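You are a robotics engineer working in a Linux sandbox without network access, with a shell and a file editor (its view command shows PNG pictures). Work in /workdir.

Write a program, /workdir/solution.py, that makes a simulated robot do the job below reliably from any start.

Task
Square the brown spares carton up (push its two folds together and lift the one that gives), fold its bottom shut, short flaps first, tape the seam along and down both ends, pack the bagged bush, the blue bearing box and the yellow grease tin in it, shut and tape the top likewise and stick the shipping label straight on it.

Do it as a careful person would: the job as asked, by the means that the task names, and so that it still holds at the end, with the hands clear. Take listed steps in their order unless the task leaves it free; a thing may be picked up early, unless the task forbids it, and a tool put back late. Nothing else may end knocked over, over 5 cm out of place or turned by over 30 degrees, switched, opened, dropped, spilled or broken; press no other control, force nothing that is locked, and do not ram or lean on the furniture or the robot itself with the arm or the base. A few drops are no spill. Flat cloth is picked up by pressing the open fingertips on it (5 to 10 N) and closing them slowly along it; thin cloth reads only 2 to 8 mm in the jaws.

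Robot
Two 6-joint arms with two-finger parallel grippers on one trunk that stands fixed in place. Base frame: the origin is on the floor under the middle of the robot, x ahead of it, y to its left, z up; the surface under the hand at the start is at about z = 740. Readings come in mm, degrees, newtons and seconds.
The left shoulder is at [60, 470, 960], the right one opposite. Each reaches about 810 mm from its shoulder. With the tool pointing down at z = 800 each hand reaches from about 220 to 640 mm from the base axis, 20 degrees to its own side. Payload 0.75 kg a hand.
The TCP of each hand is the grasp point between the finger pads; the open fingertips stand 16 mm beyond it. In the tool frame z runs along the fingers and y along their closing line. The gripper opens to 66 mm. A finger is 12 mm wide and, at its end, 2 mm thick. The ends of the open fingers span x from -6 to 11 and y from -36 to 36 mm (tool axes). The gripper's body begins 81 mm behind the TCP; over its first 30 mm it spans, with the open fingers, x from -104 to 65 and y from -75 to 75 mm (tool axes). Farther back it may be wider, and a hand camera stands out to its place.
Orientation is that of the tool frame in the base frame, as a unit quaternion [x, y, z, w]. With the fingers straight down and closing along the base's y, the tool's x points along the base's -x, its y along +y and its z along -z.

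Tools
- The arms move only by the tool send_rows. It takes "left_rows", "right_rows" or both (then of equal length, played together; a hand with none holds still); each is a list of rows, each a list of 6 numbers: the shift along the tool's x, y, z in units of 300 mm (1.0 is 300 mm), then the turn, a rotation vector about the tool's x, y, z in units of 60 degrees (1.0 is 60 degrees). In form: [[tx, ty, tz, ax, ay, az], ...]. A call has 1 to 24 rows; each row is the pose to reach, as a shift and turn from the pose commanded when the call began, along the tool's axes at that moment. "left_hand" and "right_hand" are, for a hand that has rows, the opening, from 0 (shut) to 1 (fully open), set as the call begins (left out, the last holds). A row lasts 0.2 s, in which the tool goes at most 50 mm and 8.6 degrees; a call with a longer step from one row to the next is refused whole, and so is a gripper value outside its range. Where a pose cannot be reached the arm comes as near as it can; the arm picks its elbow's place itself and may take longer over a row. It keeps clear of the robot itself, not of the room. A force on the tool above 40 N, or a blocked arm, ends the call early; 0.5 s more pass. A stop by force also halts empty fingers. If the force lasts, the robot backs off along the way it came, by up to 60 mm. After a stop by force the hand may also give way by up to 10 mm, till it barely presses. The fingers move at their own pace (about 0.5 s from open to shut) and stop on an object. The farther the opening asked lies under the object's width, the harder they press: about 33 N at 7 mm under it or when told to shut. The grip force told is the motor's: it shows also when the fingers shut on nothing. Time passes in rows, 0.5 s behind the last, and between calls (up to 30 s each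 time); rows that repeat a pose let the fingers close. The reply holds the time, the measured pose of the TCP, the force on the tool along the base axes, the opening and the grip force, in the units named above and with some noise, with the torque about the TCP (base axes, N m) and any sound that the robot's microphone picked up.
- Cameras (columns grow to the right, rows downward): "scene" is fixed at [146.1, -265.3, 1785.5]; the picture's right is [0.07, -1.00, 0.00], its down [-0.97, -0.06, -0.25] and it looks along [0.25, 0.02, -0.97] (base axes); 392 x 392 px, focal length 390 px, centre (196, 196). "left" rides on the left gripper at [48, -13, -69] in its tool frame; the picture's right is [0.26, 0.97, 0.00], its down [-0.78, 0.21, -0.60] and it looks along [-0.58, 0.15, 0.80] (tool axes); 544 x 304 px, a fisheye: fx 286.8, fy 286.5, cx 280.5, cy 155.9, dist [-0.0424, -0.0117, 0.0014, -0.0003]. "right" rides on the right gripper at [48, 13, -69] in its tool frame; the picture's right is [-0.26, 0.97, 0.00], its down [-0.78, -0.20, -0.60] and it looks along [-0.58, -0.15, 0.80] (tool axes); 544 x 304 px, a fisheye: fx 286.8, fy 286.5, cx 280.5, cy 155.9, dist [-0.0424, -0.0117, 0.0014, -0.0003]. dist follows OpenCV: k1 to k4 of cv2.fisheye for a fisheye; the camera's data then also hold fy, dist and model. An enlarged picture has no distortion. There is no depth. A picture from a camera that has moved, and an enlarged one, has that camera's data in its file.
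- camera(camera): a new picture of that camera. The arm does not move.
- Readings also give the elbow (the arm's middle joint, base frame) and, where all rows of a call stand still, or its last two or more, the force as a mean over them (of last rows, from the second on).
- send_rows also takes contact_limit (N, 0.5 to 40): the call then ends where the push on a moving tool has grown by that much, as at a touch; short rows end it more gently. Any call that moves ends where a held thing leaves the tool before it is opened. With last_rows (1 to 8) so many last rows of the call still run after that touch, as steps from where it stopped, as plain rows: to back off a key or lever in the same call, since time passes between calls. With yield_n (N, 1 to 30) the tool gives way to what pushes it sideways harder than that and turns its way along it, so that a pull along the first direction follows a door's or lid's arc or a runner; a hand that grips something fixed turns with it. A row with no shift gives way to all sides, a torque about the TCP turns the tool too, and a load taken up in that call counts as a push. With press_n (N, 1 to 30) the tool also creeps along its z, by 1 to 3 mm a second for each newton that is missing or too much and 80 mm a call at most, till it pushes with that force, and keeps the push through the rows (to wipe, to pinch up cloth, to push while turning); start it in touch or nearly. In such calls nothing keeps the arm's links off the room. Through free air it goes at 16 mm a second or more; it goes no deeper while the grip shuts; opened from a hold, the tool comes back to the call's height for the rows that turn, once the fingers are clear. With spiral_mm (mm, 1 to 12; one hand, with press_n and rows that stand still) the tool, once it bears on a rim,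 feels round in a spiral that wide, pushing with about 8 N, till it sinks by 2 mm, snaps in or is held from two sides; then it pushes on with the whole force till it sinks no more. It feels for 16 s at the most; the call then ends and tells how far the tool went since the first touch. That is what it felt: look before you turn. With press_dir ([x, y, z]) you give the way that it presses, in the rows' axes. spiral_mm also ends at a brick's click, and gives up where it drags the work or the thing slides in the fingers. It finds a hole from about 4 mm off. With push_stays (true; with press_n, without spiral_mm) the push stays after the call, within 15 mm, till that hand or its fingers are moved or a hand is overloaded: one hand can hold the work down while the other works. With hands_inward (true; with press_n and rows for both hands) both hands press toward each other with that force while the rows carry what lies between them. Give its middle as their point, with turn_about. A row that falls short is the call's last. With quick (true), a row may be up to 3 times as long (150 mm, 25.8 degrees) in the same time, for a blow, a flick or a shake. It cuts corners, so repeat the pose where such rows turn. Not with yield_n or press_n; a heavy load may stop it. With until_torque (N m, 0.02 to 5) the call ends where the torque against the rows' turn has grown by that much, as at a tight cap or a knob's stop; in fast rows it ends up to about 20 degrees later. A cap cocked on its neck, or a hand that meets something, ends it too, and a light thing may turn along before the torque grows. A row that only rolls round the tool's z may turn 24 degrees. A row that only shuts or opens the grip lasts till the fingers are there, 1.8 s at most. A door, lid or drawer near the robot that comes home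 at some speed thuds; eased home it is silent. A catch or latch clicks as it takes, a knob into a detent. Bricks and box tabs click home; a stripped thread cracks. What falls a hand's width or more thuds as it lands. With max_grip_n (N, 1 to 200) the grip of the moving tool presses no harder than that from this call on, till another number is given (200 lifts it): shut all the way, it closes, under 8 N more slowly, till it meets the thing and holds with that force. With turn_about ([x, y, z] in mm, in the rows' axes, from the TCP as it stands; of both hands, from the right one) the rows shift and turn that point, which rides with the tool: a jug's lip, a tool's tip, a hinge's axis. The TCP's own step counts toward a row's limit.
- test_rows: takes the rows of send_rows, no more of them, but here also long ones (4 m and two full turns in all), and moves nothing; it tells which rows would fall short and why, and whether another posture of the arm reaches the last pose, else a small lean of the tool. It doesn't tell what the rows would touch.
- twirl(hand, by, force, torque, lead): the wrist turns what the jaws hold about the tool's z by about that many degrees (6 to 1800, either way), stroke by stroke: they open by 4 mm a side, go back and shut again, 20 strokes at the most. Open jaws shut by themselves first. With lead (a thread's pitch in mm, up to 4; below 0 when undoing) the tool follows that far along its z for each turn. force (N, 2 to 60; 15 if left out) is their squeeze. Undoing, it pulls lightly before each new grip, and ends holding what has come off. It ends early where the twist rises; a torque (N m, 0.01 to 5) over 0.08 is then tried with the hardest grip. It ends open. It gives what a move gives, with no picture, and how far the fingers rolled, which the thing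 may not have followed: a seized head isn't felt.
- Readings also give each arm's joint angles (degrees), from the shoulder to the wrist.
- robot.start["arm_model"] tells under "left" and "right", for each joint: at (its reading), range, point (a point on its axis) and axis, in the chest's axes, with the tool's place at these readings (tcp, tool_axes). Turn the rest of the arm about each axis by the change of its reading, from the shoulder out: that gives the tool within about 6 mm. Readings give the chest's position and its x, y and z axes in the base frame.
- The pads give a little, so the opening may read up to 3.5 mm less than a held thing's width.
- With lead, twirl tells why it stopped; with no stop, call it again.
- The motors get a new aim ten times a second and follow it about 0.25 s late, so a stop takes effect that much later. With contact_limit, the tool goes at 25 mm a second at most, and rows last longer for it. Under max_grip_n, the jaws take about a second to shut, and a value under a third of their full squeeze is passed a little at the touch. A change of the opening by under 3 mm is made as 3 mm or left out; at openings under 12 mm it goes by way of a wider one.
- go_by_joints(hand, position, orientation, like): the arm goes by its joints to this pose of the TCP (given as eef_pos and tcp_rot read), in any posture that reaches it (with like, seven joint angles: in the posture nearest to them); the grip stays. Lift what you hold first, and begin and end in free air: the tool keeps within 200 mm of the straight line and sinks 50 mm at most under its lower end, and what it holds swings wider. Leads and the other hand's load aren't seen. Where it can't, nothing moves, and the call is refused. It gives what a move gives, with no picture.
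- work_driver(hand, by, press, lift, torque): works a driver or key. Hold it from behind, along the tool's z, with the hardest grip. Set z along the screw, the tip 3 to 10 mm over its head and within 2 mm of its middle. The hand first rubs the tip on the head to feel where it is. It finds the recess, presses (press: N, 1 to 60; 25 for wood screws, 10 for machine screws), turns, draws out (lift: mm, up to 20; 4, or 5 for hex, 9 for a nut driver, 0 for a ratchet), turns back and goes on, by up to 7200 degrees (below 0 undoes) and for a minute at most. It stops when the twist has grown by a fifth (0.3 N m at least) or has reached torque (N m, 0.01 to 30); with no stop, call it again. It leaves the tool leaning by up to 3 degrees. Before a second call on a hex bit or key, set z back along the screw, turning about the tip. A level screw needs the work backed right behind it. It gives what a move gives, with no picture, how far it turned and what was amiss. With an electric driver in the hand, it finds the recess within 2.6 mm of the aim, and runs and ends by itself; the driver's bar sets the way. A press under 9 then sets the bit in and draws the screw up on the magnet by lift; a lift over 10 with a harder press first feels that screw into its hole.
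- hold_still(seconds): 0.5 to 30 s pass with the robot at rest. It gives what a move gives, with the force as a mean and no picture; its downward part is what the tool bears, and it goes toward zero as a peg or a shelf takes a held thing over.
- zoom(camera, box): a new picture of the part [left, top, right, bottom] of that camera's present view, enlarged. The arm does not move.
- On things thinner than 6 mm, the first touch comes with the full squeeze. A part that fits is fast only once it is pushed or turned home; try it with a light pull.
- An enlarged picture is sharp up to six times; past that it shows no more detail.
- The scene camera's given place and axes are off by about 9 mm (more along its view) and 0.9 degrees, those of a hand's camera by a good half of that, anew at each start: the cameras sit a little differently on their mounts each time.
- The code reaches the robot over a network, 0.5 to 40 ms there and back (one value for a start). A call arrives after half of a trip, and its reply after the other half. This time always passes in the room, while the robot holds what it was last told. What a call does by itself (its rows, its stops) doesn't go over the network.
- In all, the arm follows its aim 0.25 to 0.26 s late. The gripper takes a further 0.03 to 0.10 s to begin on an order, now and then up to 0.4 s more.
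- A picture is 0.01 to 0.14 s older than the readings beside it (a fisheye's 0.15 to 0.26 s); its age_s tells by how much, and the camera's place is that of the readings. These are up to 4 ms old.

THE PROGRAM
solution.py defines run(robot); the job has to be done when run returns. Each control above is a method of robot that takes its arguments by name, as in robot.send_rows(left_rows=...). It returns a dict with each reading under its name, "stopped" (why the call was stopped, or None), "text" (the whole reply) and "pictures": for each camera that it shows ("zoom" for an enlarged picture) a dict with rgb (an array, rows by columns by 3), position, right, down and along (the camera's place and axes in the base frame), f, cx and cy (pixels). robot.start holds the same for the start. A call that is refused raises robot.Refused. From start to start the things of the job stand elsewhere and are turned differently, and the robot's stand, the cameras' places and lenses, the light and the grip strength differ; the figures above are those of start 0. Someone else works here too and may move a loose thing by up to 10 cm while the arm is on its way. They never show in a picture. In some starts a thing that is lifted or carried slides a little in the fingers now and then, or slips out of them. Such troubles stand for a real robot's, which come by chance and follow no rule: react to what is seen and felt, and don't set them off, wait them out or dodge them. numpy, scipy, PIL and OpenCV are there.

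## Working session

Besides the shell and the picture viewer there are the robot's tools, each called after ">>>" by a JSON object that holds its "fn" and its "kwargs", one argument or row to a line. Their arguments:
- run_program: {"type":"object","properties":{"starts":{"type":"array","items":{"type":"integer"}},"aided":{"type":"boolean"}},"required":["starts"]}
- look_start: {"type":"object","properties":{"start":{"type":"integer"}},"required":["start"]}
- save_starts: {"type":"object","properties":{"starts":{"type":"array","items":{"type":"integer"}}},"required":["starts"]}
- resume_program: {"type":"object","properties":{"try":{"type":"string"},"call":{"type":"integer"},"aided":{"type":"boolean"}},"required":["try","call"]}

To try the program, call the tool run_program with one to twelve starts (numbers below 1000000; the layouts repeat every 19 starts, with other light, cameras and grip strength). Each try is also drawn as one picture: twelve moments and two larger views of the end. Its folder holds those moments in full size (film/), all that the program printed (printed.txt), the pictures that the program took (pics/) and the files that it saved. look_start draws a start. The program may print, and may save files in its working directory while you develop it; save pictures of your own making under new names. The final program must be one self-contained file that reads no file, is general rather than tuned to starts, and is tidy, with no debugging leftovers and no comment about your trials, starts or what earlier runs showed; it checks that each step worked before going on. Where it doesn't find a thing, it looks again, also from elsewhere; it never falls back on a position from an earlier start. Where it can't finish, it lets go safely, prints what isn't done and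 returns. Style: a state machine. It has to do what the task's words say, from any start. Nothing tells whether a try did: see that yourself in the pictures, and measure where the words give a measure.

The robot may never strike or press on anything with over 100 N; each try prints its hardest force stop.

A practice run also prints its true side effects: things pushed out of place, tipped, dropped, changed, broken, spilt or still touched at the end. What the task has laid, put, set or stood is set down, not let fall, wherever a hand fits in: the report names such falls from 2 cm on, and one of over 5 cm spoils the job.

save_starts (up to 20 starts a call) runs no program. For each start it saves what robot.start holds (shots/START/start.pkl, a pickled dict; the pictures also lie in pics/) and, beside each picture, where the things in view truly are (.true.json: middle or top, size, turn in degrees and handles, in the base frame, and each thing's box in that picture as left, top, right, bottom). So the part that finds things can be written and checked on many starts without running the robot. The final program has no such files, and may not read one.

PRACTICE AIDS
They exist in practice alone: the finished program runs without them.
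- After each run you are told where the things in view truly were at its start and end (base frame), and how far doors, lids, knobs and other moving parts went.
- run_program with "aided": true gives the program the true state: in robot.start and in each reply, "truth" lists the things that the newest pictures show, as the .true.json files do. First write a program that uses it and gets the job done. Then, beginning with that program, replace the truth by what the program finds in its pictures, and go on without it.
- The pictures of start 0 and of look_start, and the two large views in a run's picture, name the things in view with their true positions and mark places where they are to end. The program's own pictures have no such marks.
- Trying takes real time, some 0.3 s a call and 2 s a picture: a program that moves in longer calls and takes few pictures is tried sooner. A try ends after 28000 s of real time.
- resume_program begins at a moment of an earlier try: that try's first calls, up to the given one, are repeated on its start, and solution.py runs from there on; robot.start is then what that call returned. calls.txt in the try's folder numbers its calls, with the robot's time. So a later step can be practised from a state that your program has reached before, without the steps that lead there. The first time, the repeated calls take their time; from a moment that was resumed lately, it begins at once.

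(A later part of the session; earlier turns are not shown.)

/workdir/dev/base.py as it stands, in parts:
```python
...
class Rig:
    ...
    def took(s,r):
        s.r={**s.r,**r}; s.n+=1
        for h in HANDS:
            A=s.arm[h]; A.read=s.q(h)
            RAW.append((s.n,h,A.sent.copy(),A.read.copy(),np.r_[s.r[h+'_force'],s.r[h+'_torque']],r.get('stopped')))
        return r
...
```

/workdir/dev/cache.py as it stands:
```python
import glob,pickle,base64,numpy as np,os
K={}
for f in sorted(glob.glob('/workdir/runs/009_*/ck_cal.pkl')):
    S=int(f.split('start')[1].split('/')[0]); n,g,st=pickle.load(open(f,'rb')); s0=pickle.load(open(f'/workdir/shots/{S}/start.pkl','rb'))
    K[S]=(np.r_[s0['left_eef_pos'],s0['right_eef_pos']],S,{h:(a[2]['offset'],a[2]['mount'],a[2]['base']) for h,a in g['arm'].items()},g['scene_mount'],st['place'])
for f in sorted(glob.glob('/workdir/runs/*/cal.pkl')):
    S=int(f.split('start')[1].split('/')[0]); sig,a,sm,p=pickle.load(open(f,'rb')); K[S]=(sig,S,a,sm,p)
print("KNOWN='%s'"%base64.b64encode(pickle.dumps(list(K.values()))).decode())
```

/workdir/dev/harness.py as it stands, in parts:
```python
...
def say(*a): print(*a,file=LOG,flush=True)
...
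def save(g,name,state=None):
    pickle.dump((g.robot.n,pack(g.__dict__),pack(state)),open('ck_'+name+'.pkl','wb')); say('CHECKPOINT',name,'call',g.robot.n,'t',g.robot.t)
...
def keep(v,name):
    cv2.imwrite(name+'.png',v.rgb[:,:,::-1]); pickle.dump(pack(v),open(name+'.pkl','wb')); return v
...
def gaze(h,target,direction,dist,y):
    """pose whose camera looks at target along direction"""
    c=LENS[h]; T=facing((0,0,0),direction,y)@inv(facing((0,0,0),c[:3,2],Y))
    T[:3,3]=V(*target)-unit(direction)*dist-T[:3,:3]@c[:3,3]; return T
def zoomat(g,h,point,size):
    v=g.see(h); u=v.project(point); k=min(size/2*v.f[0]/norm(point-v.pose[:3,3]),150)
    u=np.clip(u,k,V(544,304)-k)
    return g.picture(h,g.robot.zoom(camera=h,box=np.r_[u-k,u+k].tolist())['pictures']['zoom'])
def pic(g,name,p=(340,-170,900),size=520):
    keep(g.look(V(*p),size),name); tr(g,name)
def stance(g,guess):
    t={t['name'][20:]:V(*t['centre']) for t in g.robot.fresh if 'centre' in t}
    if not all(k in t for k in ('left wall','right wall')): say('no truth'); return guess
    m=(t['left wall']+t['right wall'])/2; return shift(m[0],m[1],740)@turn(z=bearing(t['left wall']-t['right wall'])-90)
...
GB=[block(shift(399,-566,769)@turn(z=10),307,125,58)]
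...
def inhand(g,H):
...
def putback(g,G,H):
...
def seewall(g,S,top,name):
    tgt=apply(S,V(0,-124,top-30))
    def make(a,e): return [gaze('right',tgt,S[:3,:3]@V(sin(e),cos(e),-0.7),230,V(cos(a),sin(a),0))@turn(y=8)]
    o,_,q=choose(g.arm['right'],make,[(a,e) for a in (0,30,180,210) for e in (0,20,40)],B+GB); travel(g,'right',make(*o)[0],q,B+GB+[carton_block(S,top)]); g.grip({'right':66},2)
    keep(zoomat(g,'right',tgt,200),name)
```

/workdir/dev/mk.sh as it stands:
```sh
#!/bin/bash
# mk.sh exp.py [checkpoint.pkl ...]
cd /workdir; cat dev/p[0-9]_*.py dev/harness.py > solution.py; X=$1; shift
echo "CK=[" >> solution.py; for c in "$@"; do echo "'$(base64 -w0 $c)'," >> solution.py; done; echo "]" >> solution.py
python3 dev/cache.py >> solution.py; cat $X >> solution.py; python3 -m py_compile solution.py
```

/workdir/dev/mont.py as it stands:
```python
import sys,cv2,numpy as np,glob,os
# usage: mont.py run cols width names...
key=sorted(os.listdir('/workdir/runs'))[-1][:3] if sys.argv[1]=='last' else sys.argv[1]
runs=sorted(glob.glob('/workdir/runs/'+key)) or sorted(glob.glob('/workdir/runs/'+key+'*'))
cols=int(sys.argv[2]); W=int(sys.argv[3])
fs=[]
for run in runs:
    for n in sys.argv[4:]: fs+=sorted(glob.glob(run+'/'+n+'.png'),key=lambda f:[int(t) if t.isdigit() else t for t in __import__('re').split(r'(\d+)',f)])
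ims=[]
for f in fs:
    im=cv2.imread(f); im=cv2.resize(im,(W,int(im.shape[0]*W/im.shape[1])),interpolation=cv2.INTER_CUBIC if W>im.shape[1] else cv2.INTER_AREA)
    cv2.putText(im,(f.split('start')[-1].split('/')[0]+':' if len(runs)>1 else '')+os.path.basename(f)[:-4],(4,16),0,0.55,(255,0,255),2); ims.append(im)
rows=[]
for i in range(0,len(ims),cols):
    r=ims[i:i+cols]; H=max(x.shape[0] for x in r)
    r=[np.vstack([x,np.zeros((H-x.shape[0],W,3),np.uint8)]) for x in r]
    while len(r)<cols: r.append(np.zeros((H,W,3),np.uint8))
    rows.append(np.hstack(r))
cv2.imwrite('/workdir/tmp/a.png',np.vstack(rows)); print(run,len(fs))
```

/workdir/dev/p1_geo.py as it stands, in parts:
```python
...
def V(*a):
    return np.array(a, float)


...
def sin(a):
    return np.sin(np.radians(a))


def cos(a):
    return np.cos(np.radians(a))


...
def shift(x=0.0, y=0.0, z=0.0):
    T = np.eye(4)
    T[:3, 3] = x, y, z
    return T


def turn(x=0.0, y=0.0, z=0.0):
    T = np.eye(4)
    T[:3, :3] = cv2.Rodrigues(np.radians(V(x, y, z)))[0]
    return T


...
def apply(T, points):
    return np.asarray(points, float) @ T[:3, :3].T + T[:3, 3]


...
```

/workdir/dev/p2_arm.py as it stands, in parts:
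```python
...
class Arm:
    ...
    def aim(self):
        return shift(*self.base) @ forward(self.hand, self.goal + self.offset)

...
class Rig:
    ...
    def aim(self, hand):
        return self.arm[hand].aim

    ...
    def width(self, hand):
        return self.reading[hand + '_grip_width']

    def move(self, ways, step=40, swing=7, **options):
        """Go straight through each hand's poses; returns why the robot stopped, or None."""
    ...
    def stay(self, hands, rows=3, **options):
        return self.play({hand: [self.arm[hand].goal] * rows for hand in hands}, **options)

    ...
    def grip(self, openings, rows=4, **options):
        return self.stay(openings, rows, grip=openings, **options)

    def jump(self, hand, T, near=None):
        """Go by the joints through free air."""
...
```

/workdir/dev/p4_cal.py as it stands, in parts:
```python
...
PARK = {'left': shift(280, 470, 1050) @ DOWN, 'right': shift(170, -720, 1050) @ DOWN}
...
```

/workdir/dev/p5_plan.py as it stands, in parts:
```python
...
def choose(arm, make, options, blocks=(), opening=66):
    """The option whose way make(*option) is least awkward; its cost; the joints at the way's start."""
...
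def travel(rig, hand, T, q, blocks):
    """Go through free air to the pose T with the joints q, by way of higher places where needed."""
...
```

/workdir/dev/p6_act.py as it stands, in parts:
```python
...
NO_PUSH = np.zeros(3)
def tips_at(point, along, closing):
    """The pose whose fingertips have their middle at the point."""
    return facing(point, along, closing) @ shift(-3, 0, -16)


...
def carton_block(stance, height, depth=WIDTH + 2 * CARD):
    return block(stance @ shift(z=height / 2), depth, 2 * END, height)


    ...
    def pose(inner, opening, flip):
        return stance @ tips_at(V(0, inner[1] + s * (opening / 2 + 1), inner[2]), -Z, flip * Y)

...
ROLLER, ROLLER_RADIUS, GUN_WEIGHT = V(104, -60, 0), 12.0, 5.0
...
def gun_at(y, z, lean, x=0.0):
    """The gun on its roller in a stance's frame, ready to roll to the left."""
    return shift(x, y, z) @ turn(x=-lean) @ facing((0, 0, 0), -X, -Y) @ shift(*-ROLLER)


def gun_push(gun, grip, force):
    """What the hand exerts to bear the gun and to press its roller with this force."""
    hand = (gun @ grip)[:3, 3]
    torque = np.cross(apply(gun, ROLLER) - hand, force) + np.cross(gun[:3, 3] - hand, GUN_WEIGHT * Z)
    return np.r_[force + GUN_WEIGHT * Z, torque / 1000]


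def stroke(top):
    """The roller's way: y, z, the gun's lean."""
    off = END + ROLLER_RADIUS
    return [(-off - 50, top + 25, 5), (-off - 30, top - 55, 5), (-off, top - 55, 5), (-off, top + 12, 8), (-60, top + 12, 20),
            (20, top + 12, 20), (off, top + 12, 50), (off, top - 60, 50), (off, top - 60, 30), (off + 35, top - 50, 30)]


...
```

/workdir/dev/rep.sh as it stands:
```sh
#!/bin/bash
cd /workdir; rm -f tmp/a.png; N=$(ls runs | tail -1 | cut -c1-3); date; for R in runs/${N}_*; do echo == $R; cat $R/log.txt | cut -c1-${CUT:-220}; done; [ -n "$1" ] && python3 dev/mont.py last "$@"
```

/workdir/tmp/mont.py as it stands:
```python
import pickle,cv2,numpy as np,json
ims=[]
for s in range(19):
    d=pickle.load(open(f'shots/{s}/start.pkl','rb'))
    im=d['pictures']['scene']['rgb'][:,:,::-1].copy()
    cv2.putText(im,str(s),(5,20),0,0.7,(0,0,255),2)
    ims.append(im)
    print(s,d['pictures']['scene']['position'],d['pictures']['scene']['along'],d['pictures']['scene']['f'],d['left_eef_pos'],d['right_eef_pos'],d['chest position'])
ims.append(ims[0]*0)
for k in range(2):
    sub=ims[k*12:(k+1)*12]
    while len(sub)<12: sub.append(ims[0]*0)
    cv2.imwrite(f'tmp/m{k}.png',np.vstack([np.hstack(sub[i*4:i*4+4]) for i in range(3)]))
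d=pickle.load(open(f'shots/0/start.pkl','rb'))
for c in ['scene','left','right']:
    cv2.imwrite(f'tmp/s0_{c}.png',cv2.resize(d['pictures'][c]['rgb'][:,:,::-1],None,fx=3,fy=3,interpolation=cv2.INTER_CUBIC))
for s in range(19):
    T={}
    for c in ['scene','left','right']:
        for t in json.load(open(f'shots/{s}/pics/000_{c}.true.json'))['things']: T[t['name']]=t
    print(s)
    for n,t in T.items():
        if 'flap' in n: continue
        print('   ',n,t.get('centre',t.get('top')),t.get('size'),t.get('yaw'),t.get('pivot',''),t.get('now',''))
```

View /workdir/start0/pics/000_scene.png

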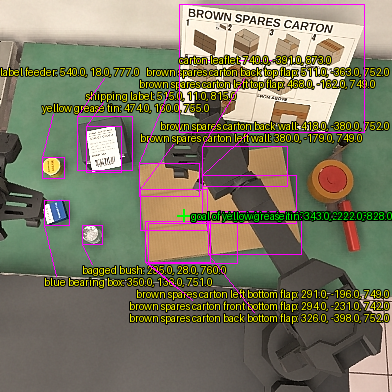

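```bash
cd /workdir; cat runs/049_start13/printed.txt | head; ls runs/041_start13 runs/041_start13/pics runs/048_start13/pics| head -90; cat runs/041_start13/log.txt | cut -c1-200 | head -60
```

```text
runs/041_start13:
al.pkl
al.png
as.pkl
as.png
bl.pkl
bl.png
bs.pkl
bs.png
calls.txt
ck_gun.pkl
ck_mid.pkl
cl.pkl
cl.png
cs.pkl
cs.png
film
film.png
log.txt
pics
printed.txt
solution.py

runs/041_start13/pics:
112_zoom.json
112_zoom.png
119_zoom.json
119_zoom.png
122_zoom.json
122_zoom.png
126_zoom.json
126_zoom.png
128_zoom.json
128_zoom.png
129_left.json
129_left.png
130_zoom.json
130_zoom.png
131_zoom.json
131_zoom.png
138_left.json
138_left.png
139_zoom.json
139_zoom.png
140_zoom.json
140_zoom.png
144_left.json
144_left.png
145_zoom.json
145_zoom.png
146_zoom.json
146_zoom.png

runs/048_start13/pics:
134_zoom.json
134_zoom.png
169_zoom.json
169_zoom.png
172_left.json
172_left.png
174_left.json
174_left.png
177_left.json
177_left.png
179_left.json
179_left.png
185_zoom.json
185_zoom.png
189_zoom.json
189_zoom.png
192_right.json
192_right.png
193_zoom.json
193_zoom.png
197_left.json
197_left.png
198_zoom.json
198_zoom.png
202_zoom.json
202_zoom.png
resumed 0.4
GUN [98, 999] [-35.  -9. 139.  47.  32.  98.] [ 10. -17. 110.  24.  35. -36.]
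#89 at r p [ 369 -590  759] e [ 0.6 -1.2  0.8] [-0.2  0.  -0.6] F [-6  1 15] w 47.9 q [-35  23 144 116  26  21]
   INHAND scene mid [ 4.7 -2.4 -2.4] handle [ 4.5 -3.2 -0.4] roller~ [ 5.  -1.2 -5.3] w 21.8 28.0 q [-35.  15. 144. 102.  24.  37.]
   INHAND scene mid [ 4.1 -3.7 -0.6] handle [ 3.8 -3.9  2.8] roller~ [ 4.4 -3.5 -5.6] w 21.8 28.1 q [ -5.  -3.  86.  -1.  96. 166.]
   INHAND scene mid [ 1.2  4.2 -2.3] handle [1.6 3.8 0.3] roller~ [ 0.7  4.8 -6.1] w 21.8 28.2 q [ -5.  -2.  86.  -1.  96. -36.]
   INHAND scene mid [ 3.3  4.7 -4.5] handle [ 3.7  4.5 -0.8] roller~ [  2.8   5.  -10. ] w 21.8 27.8 q [ 10. -17. 109.  24.  35. -36.]
   INHAND scene mid [ 3.3  4.7 -4.5] handle [ 3.7  4.5 -0.8] roller~ [  2.8   5.  -10. ] w 21.8 27.8 q [ 10. -17. 109.  24.  35. -36.]
   TRUTH as carton@[ 279 -219  876] y-59.0 t90 bbf=90 btf=0 bw=92 fbf=90 ftf=1 lbf=90 ltf=-0 lw=88 rbf=90 red tape gun@[ 478 -371 1105] y-38.0 t92
CHECKPOINT gun call 102 t 145.2
# 103 [-160.  -55.    5.] roller [   3.8 -163.9  -53.2] F [ 0.1 -0.1 -2.6] T [1.  0.2 0.5] w 21.8 L [  2.  97. 206.] [-0. -0. 12.]
# 104 [-137.  -55.    5.] roller [   1.9 -139.3  -51.3] F [ 2.9 -0.1 -3.5] T [1.5 0.1 0.2] w 21.8 L [  2.  97. 206.] [-0.  0. 11.]
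# 105 [-135.7  -55.     5. ] roller [   2.6 -132.6  -50.3] F [ 3.3 -1.2 -4.1] T [-1.8 -0.9 -0.5] w 21.8 L [  2.  97. 206.] [ 0.  1. 12.]
# 106 [-135.7   -3.     5. ] roller [   1.2 -129.7    0. ] F [ 0.7 -0.9 -4.7] T [ 0.5 -1.3  0.1] w 21.8 L [  2.  97. 206.] [ 0. -0. 12.]
# 107 [-123.7   12.     8. ] roller [   1.  -120.2   14.5] F [ 0.2 -1.  -5.9] T [ 1.2 -1.1  0.3] w 21.8 L [  2.  97. 206.] [ 1. -0. 12.]
   INHAND scene mid [ 2.7  5.  -4.1] handle [ 3.1  4.4 -2.1] roller~ [ 2.1  5.8 -7. ] w 21.8 28.4 q [ 27. -20. 115.  -3.  29.  -5.]
   TRUTH bs carton@[ 279 -219  876] y-59.0 t90 bbf=90 btf=0 bw=92 fbf=90 ftf=1 lbf=90 ltf=-0 lw=88 rbf=90 red tape gun@[ 440 -309 1091] y-45.0 t92
# 111 [-110.   12.   10.] roller [  -0.6 -111.3   14. ] F [ 2.8 -0.  -2.9] T [ 1.6 -0.5  0.1] w 21.8 L [  2.  97. 206.] [ 0.  0. 12.]
# 112 [10. 12. 15.] roller [-0.5  3.2  9.8] F [-0.9 -2.7  1.4] T [-0.6  0.6  0.7] w 21.8 L [  2.  98. 205.] [-1. -0. 12.]
   INHAND scene mid [ 2.9  4.6 -5.1] handle [ 2.5  4.4 -2.5] roller~ [ 3.4  4.9 -8.9] w 21.8 28.3 q [ 62. -12. 108. -50.  46.  45.]
   TRUTH cs carton@[ 279 -219  876] y-59.0 t90 bbf=90 btf=0 bw=92 fbf=90 ftf=1 lbf=90 ltf=-0 lw=88 rbf=90 red tape gun@[ 365 -182 1090] y-54.0 t91
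CHECKPOINT mid call 115 t 158.6
```

```bash
cd /workdir; ls runs/04[0-8]*/ | grep -v pkl | tr '\n' ' '; ls runs/049_start13/film; python3 - <<'E'
import glob
print(glob.glob('/workdir/runs/*/pics/*right.png')[-12:])
E
python3 dev/mont.py 041 3 500 as al bs bl cs cl
```

```text
runs/040_start13/: al.png ar.png as.png bl.png br.png bs.png calls.txt cl.png cr.png cs.png e.png film film.png k1.png log.txt pics printed.txt solution.py  runs/041_start13/: al.png as.png bl.png bs.png calls.txt cl.png cs.png film film.png log.txt pics printed.txt solution.py  runs/042_start13/: as.png bl.png bs.png calls.txt cl.png cs.png dl.png ds.png el.png es.png film film.png fl.png fs.png gl.png gs.png hl.png hs.png il.png is.png log.txt pics printed.txt solution.py  runs/043_start13/: al.png as.png calls.txt film film.png log.txt pics printed.txt solution.py z0.png z1.png  runs/044_start13/: as.png bs.png calls.txt cs.png ds.png film film.png log.txt pics printed.txt solution.py  runs/045_start13/: al.png as.png bl.png bs.png calls.txt cl.png cs.png dl.png ds.png film film.png log.txt pics printed.txt solution.py  runs/046_start13/: al.png bl.png calls.txt cl.png dl.png film film.png log.txt pics printed.txt solution.py  runs/047_start13/: back.png calls.txt film film.png log.txt pics printed.txt solution.py w.png  runs/048_start13/: al.png back.png bl.png calls.txt cl.png dl.png film film.png log.txt pics printed.txt solution.py top.png v.png w.png 00_145s.png
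01_154s.png
02_162s.png
03_174s.png
04_184s.png
05_196s.png
06_196s.png
07_209s.png
08_223s.png
09_237s.png
10_250s.png
11_250s.png
['/workdir/runs/005_start10/pics/122_right.png', '/workdir/runs/005_start10/pics/132_right.png', '/workdir/runs/005_start10/pics/142_right.png', '/workdir/runs/005_start10/pics/000_right.png', '/workdir/runs/005_start10/pics/156_right.png', '/workdir/runs/005_start10/pics/112_right.png', '/workdir/runs/005_start10/pics/152_right.png', '/workdir/runs/005_start10/pics/087_right.png', '/workdir/runs/005_start10/pics/091_right.png', '/workdir/runs/005_start10/pics/146_right.png', '/workdir/runs/004_start7/pics/000_right.png', '/workdir/runs/006_start13/pics/000_right.png']
/workdir/runs/041_start13 6
```

View /workdir/tmp/a.png

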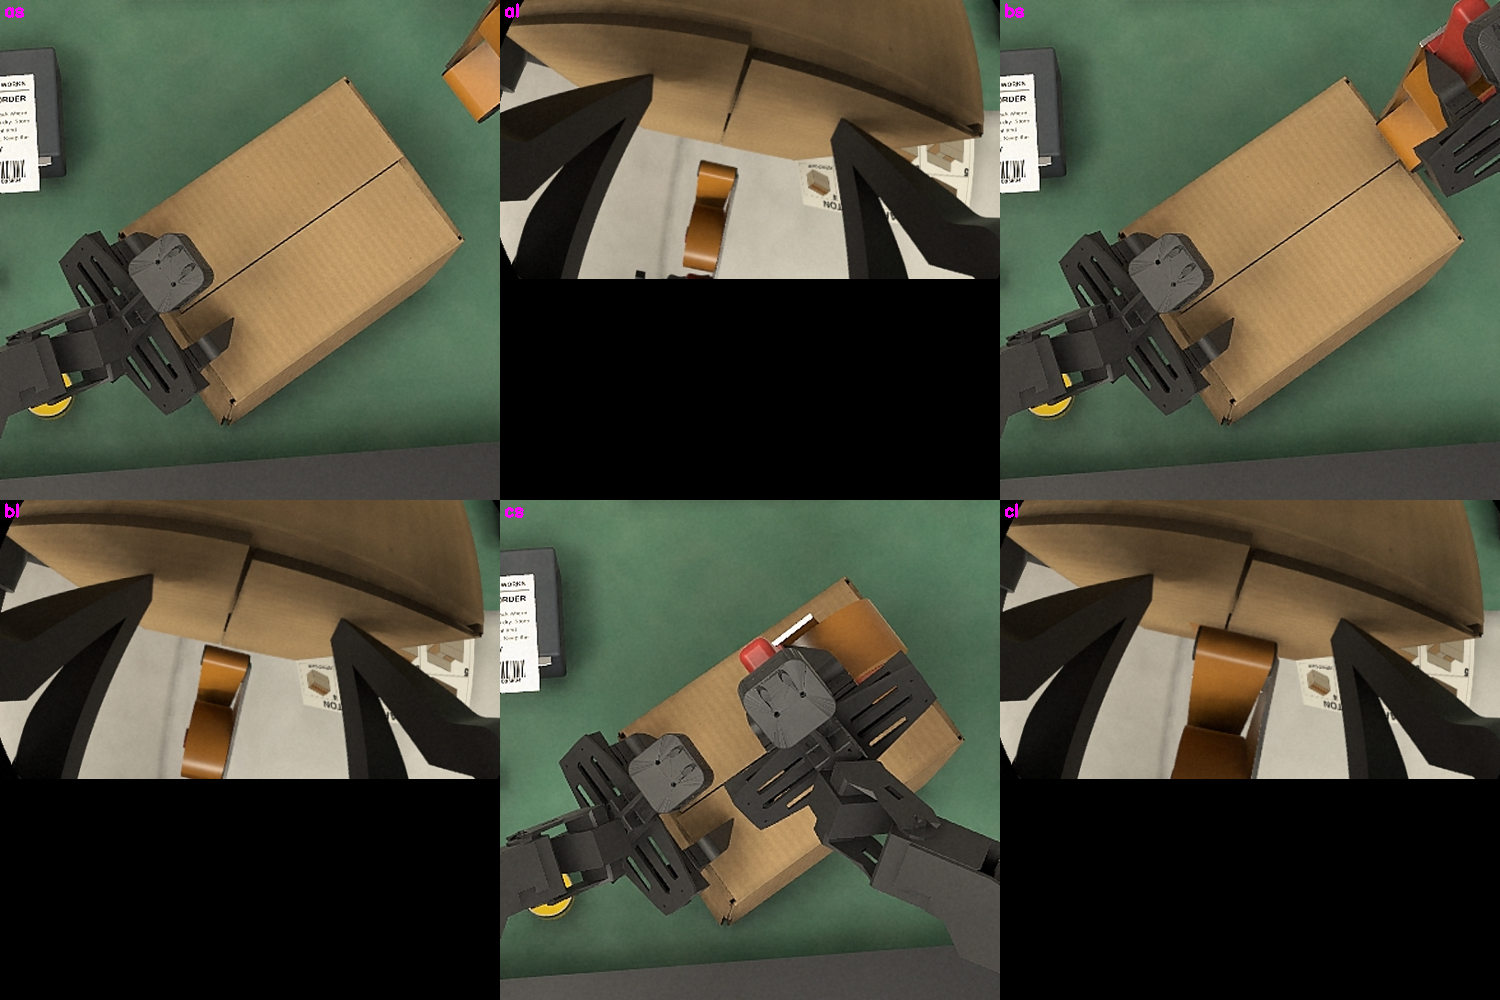

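```bash
cd /workdir; cp runs/048_start13/back.png runs/040_start13/zback.png; cp runs/049_start13/film/01_154s.png runs/040_start13/zf.png; python3 dev/mont.py 040 2 600 ar br zback zf
```

```text
/workdir/runs/040_start13 4
```

View /workdir/tmp/a.png

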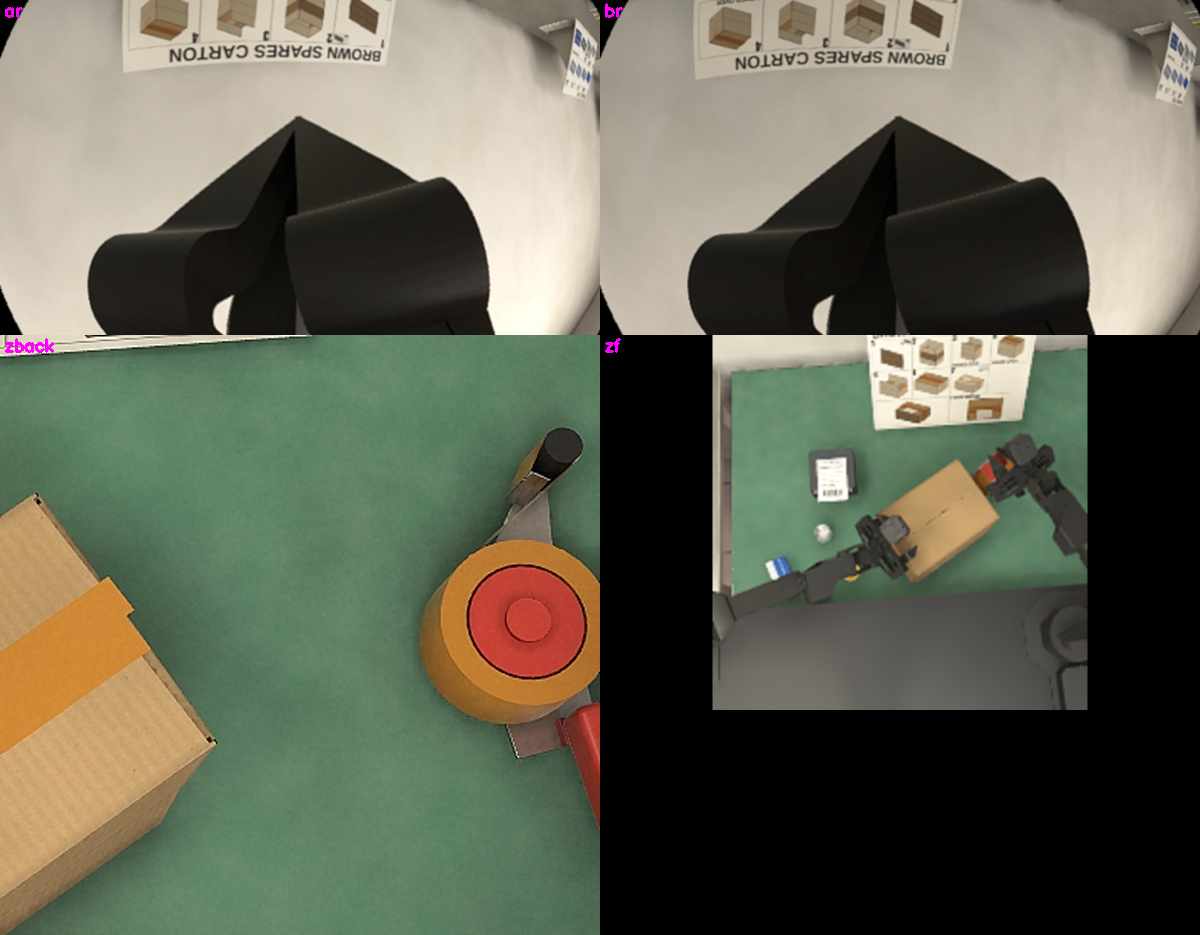

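```bash
cd /workdir; python3 - <<'E'
s=open('dev/p6_act.py').read()
s=s.replace("np.cross(gun[:3, 3] - hand, GUN_WEIGHT * Z)","np.cross(apply(gun, V(-12, -10, 0)) - hand, GUN_WEIGHT * Z)")
s=s.replace("(off, top + 12, 50), (off, top - 60, 50), (off, top - 60, 30), (off + 35, top - 50, 30)]","(off, top + 12, 60), (off, top - 60, 60), (off, top - 60, 25), (off + 35, top - 50, 40)]")
s+='''

def corner_hold(stance, top, lift=0.0):
    """The left hand on the far flap's corner, out of the gun's way."""
    head = V(sin(40), cos(40), 0)
    return stance @ tips_at(V(58, 85, top + 3 + lift), -head * sin(58) - Z * cos(58), V(head[1], -head[0], 0))


class Stroke:
    """The gun's roller, led over a carton by its y, its height over the top and the gun's lean."""

    def __init__(self, rig, stance, top, grip):
        self.rig, self.stance, self.top, self.grip = rig, stance, top, grip

    def go(self, points, force=(0, 0), step=4):
        guns = [self.stance @ gun_at(y, self.top + z, lean) for y, z, lean in points]
        push = gun_push(guns[-1], self.grip, self.stance[:3, :3] @ V(0, *force))
        self.rig.move({'right': [gun @ self.grip for gun in guns]}, step=step, swing=5, push={'right': push})
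        say('#', self.rig.robot.n, V(*points[-1]), V(*force), 'roller', self.roller(), 'w', self.rig.width('right'), 'L', apply(inv(self.stance), self.rig.pose('left')[:3, 3]).round())  # DEV

    def roller(self):
        return apply(inv(self.stance) @ self.rig.pose('right') @ inv(self.grip), ROLLER) - self.top * Z

    def felt(self, side):
        """The roller's push on an end wall, from the twist in the wrist."""
        tool = self.rig.pose('right')
        free, pressing = (gun_push(tool @ inv(self.grip), self.grip, -side * force * self.stance[:3, 1])[3:] @ tool[:3, 2]
                          for force in (0, 1))
        return (-V(*self.rig.reading['right_torque']) @ tool[:3, 2] - free) / (pressing - free)

    def on_wall(self, side, y, heights, lean, push):
        """Roll along an end wall, just hard enough for the tape to stick; returns the push that took."""
        for z in heights:
            for _ in range(4):
                self.go([(y, z, lean)] * 2, (-side * push, 0))
                lack = 5.2 - self.felt(side)
                say('      felt %.1f' % (5.2 - lack))  # DEV
                push = np.clip(push + np.clip(1.2 * lack, -2, 2.5), 2, 15)
                if lack < 0.5:
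                    break
        return push
'''
open('dev/p6_act.py','w').write(s)
E
cat > dev/e22.py <<'E'
def main(g,st):
    S,G,H=st['S'],st['G'],st['H']; top=191.3; t=Stroke(g,S,top,H); off=135.7; L=62
    def see(n): keep(g.see('left'),n+'l'); pic(g,n+'s',(290,-70,900),260)
    keep(g.see('right'),'r0')
    g.stay(['left'],3,push={'left':-16*Z})
    t.go([(-160,-60,5)],step=15); t.go([(-141,-60,5)],step=5); say('free',t.felt(-1))
    push=t.on_wall(-1,-off,(-60,-40,-20,-5),5,5)
    dy=t.roller()[1]+off; inhand(g,H); keep(g.see('right'),'r1')
    t.go([(-off,3,5)],(push*0.7,0)); t.go([(-136+dy,14,6),(-124+dy,19,8),(-115+dy,19,10)])
    t.go([(-115+dy,14,10)]*3,(0,-8)); dz=t.roller()[2]-12
    t.go([(-60,12+dz,15),(10,12+dz,18)],(0,-8),8)
    g.move({'left':shift(*S[:3,:3]@V(0,10,25))@g.aim('left')},step=10,push={'left':NO_PUSH})
    g.move({'left':[corner_hold(S,top,30),corner_hold(S,top,8)]},step=20,swing=3,grip={'left':20})
    g.move({'left':corner_hold(S,top)},step=5); g.stay(['left'],3,push={'left':-16*Z})
    t.go([(60,12+dz,30),(105,12+dz,50)],(0,-7),8); t.go([(123+dy,12+dz,57)],(0,-6))
    t.go([(142+dy,8,L),(142+dy,-14,L)]); say('free',t.felt(1))
    push=t.on_wall(1,off+dy,(-14,-30,-45,-60),L,5)
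    inhand(g,H); keep(g.see('right'),'r2'); save(g,'wall',dict(S=S,G=G,H=H,dy=dy,dz=dz))
    t.go([(138+dy,-60,37),(142+dy,-55,22)],(-3,0)); t.go([(160,-55,45),(175,-55,55)],step=5); see('a')
    t.go([(165,-20,45)],step=5); see('b')
    t.go([(165,10,40)],step=5); see('c')
    t.go([(165,50,30)],step=5); see('d')
    putback(g,G,H); seewall(g,S,top,'w')
    g.move({'left':shift(*S[:3,:3]@V(0,60,60))@g.aim('left')},push={'left':NO_PUSH})
    tgt=apply(S,V(0,124,top-30))
    def make(a,e): return [gaze('left',tgt,S[:3,:3]@V(sin(e),-cos(e),-0.7),230,V(cos(a),sin(a),0))@turn(y=8)]
    o,_,q=choose(g.arm['left'],make,[(a,e) for a in (0,30,180,210) for e in (0,-20,-40)],B+GB); travel(g,'left',make(*o)[0],q,B+GB+[carton_block(S,top)]); g.grip({'left':66},2)
    keep(zoomat(g,'left',tgt,200),'v'); g.jump('left',PARK['left']); g.jump('right',PARK['right']); pic(g,'top',S[:3,3]+190*Z,330); save(g,'taped',dict(S=S,G=G,H=H))
E
dev/mk.sh dev/e22.py runs/041_start13/ck_gun.pkl; python3 dev/dry.py 13 | tail
```

```text
resumed 0.0
free 0.6471082949503272
Traceback (most recent call last):
  File "solution.py", line 1102, in run
  File "solution.py", line 1179, in main
  File "solution.py", line 1014, in go
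  File "solution.py", line 240, in move
x.Trouble: the right hand cannot reach [ 191.  114. 1055.]

t 52 calls 36
```

>>> {"fn": "resume_program", "kwargs": {
  "try": "041_start13",
  "call": 102,
  "aided": true
}}

```text
start 13: the program ran to its end; ended at 266 s after 78 calls; force stops 0; side effects: none; picture: runs/050_start13/film.png
truly, at the start (base frame, mm): brown spares carton middle [370.0, -145.0, 742.0], turned -90.0 degrees; bagged bush middle [369.0, 117.0, 760.0], turned 138.0 degrees; brown spares carton inside top [325.0, -145.0, 828.0], turned -90.0 degrees; blue bearing box middle [284.0, 238.0, 751.0], turned -159.0 degrees; yellow grease tin middle [261.0, 49.0, 755.0], turned -103.0 degrees; shipping label middle [500.0, 80.0, 815.0], turned -90.0 degrees; label feeder middle [526.0, 80.0, 777.0], turned -90.0 degrees; brown spares carton left bottom flap middle [280.0, -110.0, 749.0], turned to 0.0 degrees (shut 90.0, open 0.0); brown spares carton left wall middle [370.0, -110.0, 749.0], turned to 2.0 degrees (shut 90.0, open 0.0); brown spares carton front bottom flap middle [276.0, -145.0, 742.0], turned to 0.0 degrees (shut 90.0, open 0.0); brown spares carton left top flap middle [460.0, -110.0, 749.0], turned to 0.0 degrees (shut 90.0, open 0.0); brown spares carton back bottom flap middle [276.0, -315.0, 752.0], turned to 0.0 degrees (shut 90.0, open 0.0); brown spares carton back wall middle [370.0, -315.0, 752.0], turned to 178.0 degrees (shut 90.0, open 0.0); brown spares carton front top flap middle [464.0, -145.0, 742.0], turned to 0.0 degrees (shut 90.0, open 0.0); brown spares carton back top flap middle [464.0, -315.0, 752.0], turned to 0.0 degrees (shut 90.0, open 0.0)
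truly, at the end (base frame, mm): brown spares carton middle [278.0, -218.0, 876.0], turned -59.0 degrees; bagged bush middle [369.0, 117.0, 760.0], turned 138.0 degrees; brown spares carton inside top [352.0, -173.0, 921.0], turned -59.0 degrees; blue bearing box middle [284.0, 238.0, 751.0], turned -159.0 degrees; yellow grease tin middle [261.0, 49.0, 755.0], turned -103.0 degrees; shipping label middle [500.0, 80.0, 815.0], turned -90.0 degrees; red tape gun middle [405.0, -566.0, 769.0], turned 10.0 degrees
truly, parts that move: brown spares carton left bottom flap turns from 90 (shut) to 0 (open) degrees: 0 at the start, 0 to 90 on the way, 90 at the end; brown spares carton left wall turns from 90 (shut) to 0 (open) degrees: 2 at the start, 2 to 87.8 on the way, 87.7 at the end; brown spares carton front bottom flap turns from 90 (shut) to 0 (open) degrees: 0 at the start, 0 to 90.3 on the way, 90.1 at the end; brown spares carton left top flap turns from 90 (shut) to 0 (open) degrees: 0 at the start, 0 to 0 on the way, -0 at the end; brown spares carton back bottom flap turns from 90 (shut) to 0 (open) degrees: 0 at the start, 0 to 90.3 on the way, 90.3 at the end; brown spares carton back wall turns from 90 (shut) to 0 (open) degrees: 178 at the start, 92.3 to 178 on the way, 92.3 at the end; brown spares carton front top flap turns from 90 (shut) to 0 (open) degrees: 0 at the start, 0 to 1.3 on the way, 1.2 at the end; brown spares carton back top flap turns from 90 (shut) to 0 (open) degrees: 0 at the start, 0 to 0 on the way, 0 at the end
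```

```bash
cd /workdir; CUT=170 dev/rep.sh 4 400 r0 r1 r2 al bl cl dl w v top as ds
```

```text
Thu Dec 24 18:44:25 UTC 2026
== runs/050_start13
resumed 0.3
# 105 [-160.  -60.    5.] [0. 0.] roller [   1.  -161.1  -57.9] w 21.8 L [  1.  98. 205.]
# 106 [-141.  -60.    5.] [0. 0.] roller [   0.7 -143.   -57.4] w 21.8 L [  1.  98. 205.]
free -0.19653512588651886
# 107 [-135.7  -60.     5. ] [5. 0.] roller [   3.1 -131.6  -55.7] w 21.8 L [  1.  97. 206.]
      felt 3.4
# 108 [-135.7  -60.     5. ] [7.2 0. ] roller [   2.3 -127.   -56.5] w 22.1 L [  1.  97. 206.]
      felt 4.6
# 109 [-135.7  -60.     5. ] [7.9 0. ] roller [   2.1 -123.7  -56.5] w 22.4 L [  1.  97. 206.]
      felt 4.0
# 110 [-135.7  -60.     5. ] [9.4 0. ] roller [   1.9 -117.9  -56.5] w 23.0 L [  1.  97. 206.]
      felt 4.6
# 111 [-135.7  -40.     5. ] [10.1  0. ] roller [   1.7 -115.2  -38.2] w 23.0 L [  0.  97. 206.]
      felt 4.3
# 112 [-135.7  -40.     5. ] [11.2  0. ] roller [   2.1 -113.   -37.9] w 23.2 L [  0.  97. 206.]
      felt 5.0
# 113 [-135.7  -20.     5. ] [11.4  0. ] roller [   2.8 -107.6  -17. ] w 23.2 L [  0.  97. 207.]
      felt 5.2
# 114 [-135.7   -5.     5. ] [11.4  0. ] roller [   2.2 -106.1   -1.9] w 23.2 L [  0.  97. 207.]
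      felt 4.0
# 115 [-135.7   -5.     5. ] [12.9  0. ] roller [   3.  -103.5    0.9] w 23.5 L [  0.  98. 207.]
      felt 5.7
   INHAND scene mid [ 2.   8.4 -4.4] handle [ 4.5 -3.9 -1.1] roller~ [-1.7 26.8 -9.4] w 23.5 27.6 q [ 23. -19. 117.  13.  27. -16.]
# 118 [-135.7    3.     5. ] [8.6 0. ] roller [   1.7 -103.9    4.9] w 23.5 L [  0.  98. 207.]
# 119 [-82.8  19.   10. ] [0. 0.] roller [  0.6 -83.3  24.8] w 21.8 L [  0.  98. 205.]
# 120 [-82.8  14.   10. ] [ 0. -8.] roller [ -1.8 -82.1  12.9] w 21.8 L [  0.  98. 205.]
# 121 [10.  12.9 18. ] [ 0. -8.] roller [-0.4  5.2 11.6] w 21.8 L [  0.  98. 206.]
# 126 [105.   12.9  50. ] [ 0. -7.] roller [ -0.3 103.1   9.9] w 21.8 L [ 66.  96. 204.]
# 127 [155.2  12.9  57. ] [ 0. -6.] roller [ -3.3 161.2  -1.5] w 21.8 L [ 66.  96. 204.]
# 128 [174.2 -14.   62. ] [0. 0.] roller [ -0.2 174.2 -13.1] w 21.8 L [ 66.  96. 204.]
free -0.6717847445518976
# 129 [167.9 -14.   62. ] [-5.  0.] roller [  3.3 153.3 -11.5] w 21.8 L [ 66.  96. 204.]
      felt -0.4
# 130 [167.9 -14.   62. ] [-7.5  0. ] roller [  3.4 145.   -8.4] w 21.8 L [ 66.  96. 204.]
      felt -0.7
# 131 [167.9 -14.   62. ] [-10.   0.] roller [  3.9 143.7  -8. ] w 21.8 L [ 66.  96. 204.]
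      felt 0.7
# 132 [167.9 -14.   62. ] [-12.5   0. ] roller [  3.8 142.9  -6.9] w 21.8 L [ 66.  96. 204.]
      felt 4.2
# 133 [167.9 -30.   62. ] [-13.7   0. ] roller [  3.4 140.7 -16.5] w 22.1 L [ 66.  96. 204.]
      felt 3.4
# 134 [167.9 -30.   62. ] [-15.   0.] roller [  3.6 139.  -14.8] w 22.4 L [ 66.  96. 204.]
      felt 4.5
# 135 [167.9 -30.   62. ] [-15.   0.] roller [  3.5 138.8 -15.3] w 22.1 L [ 66.  96. 204.]
      felt 4.5
# 136 [167.9 -30.   62. ] [-15.   0.] roller [  3.5 138.8 -15.3] w 22.1 L [ 66.  96. 204.]
      felt 4.7
# 137 [167.9 -45.   62. ] [-15.   0.] roller [  4.1 138.3 -30.9] w 22.4 L [ 66.  96. 204.]
      felt 4.3
# 138 [167.9 -45.   62. ] [-15.   0.] roller [  4.1 138.2 -31.6] w 22.4 L [ 66.  96. 204.]
      felt 3.9
# 139 [167.9 -45.   62. ] [-15.   0.] roller [  4.1 138.4 -31.8] w 22.4 L [ 66.  96. 204.]
      felt 4.4
# 140 [167.9 -45.   62. ] [-15.   0.] roller [  4.1 138.4 -31.8] w 22.4 L [ 66.  96. 204.]
      felt 4.5
# 141 [167.9 -60.   62. ] [-15.   0.] roller [  3.1 137.5 -43.4] w 22.4 L [ 66.  96. 204.]
      felt 4.5
# 142 [167.9 -60.   62. ] [-15.   0.] roller [  3.1 137.5 -43.4] w 22.4 L [ 66.  96. 204.]
      felt 4.4
# 143 [167.9 -60.   62. ] [-15.   0.] roller [  3.1 137.5 -43.4] w 22.4 L [ 66.  96. 204.]
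      felt 3.9
# 144 [167.9 -60.   62. ] [-15.   0.] roller [  3.3 137.4 -44.5] w 22.4 L [ 66.  96. 204.]
      felt 4.3
   INHAND scene mid [ 6.6  1.9 -4.9] handle [ 6.2  6.3 -3.9] roller~ [ 7.3 -4.8 -6.3] w 22.4 28.3 q [ 93.  52.  51. -75.  92.  32.]
CHECKPOINT wall call 146 t 208.1
# 148 [174.2 -55.   22. ] [-3.  0.] roller [  3.5 158.8 -52.4] w 22.4 L [ 66.  96. 204.]
# 149 [175. -55.  55.] [0. 0.] roller [  0.3 174.9 -54.9] w 22.4 L [ 66.  96. 204.]
   TRUTH as carton@[ 278 -218  876] y-59.0 t90 bbf=90 btf=0 bw=92 fbf=90 ftf=1 lbf=90 ltf=-0 lw=88 rbf=90 red tape gun@[228  43 998] y-57.0 t92
# 152 [165. -20.  45.] [0. 0.] roller [  0.2 165.6 -20.9] w 22.4 L [ 66.  96. 204.]
   TRUTH bs carton@[ 278 -218  876] y-59.0 t90 bbf=90 btf=0 bw=92 fbf=90 ftf=1 lbf=90 ltf=-0 lw=88 rbf=90 red tape gun@[ 244   18 1043] y-56.0 t92
# 155 [165.  10.  40.] [0. 0.] roller [ -1.1 163.7   7.8] w 22.4 L [ 66.  96. 205.]
   TRUTH cs carton@[ 278 -218  876] y-59.0 t90 bbf=90 btf=0 bw=92 fbf=90 ftf=1 lbf=90 ltf=-0 lw=88 rbf=90 red tape gun@[ 250    6 1077] y-56.0 t92
# 158 [165.  50.  30.] [0. 0.] roller [ -0.8 165.   45.1] w 22.4 L [ 66.  96. 204.]
   TRUTH ds carton@[ 278 -218  876] y-59.0 t90 bbf=90 btf=0 bw=92 fbf=90 ftf=1 lbf=90 ltf=-0 lw=88 rbf=90 red tape gun@[ 263  -14 1121] y-56.0 t91
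   INHAND scene mid [ 8.5 -2.2 -5.9] handle [ 9.5 -2.5  6. ] roller~ [  7.   -1.8 -23.8] w 21.8 27.9 q [-35.  14. 144.  99.  23.  40.]
#166 down r p [ 367 -588  760] e [-1.3  1.1  1.5] [ 0.2 -0.1  0.2] F [-3  1  9] w 21.8 q [-36  22 144 115  26  22]
   TRUTH back carton@[ 278 -218  876] y-59.0 t90 bbf=90 btf=0 bw=92 fbf=90 lbf=90 ltf=-0 lw=88 rbf=90 rw=88 red tape gun@[ 405 -566  769] y10.0 t0
CHOSE right [210.  40.] 8 [   7.   -9.  116.    9.   58. -101.]
CHOSE left [30.  0.] 3 [68. 15. 86.  4. 65.  0.]
   TRUTH top carton@[ 278 -218  876] y-59.0 t90 red tape gun@[ 405 -566  769] y10.0 t0
CHECKPOINT taped call 180 t 265.5
/workdir/runs/050_start13 12
```

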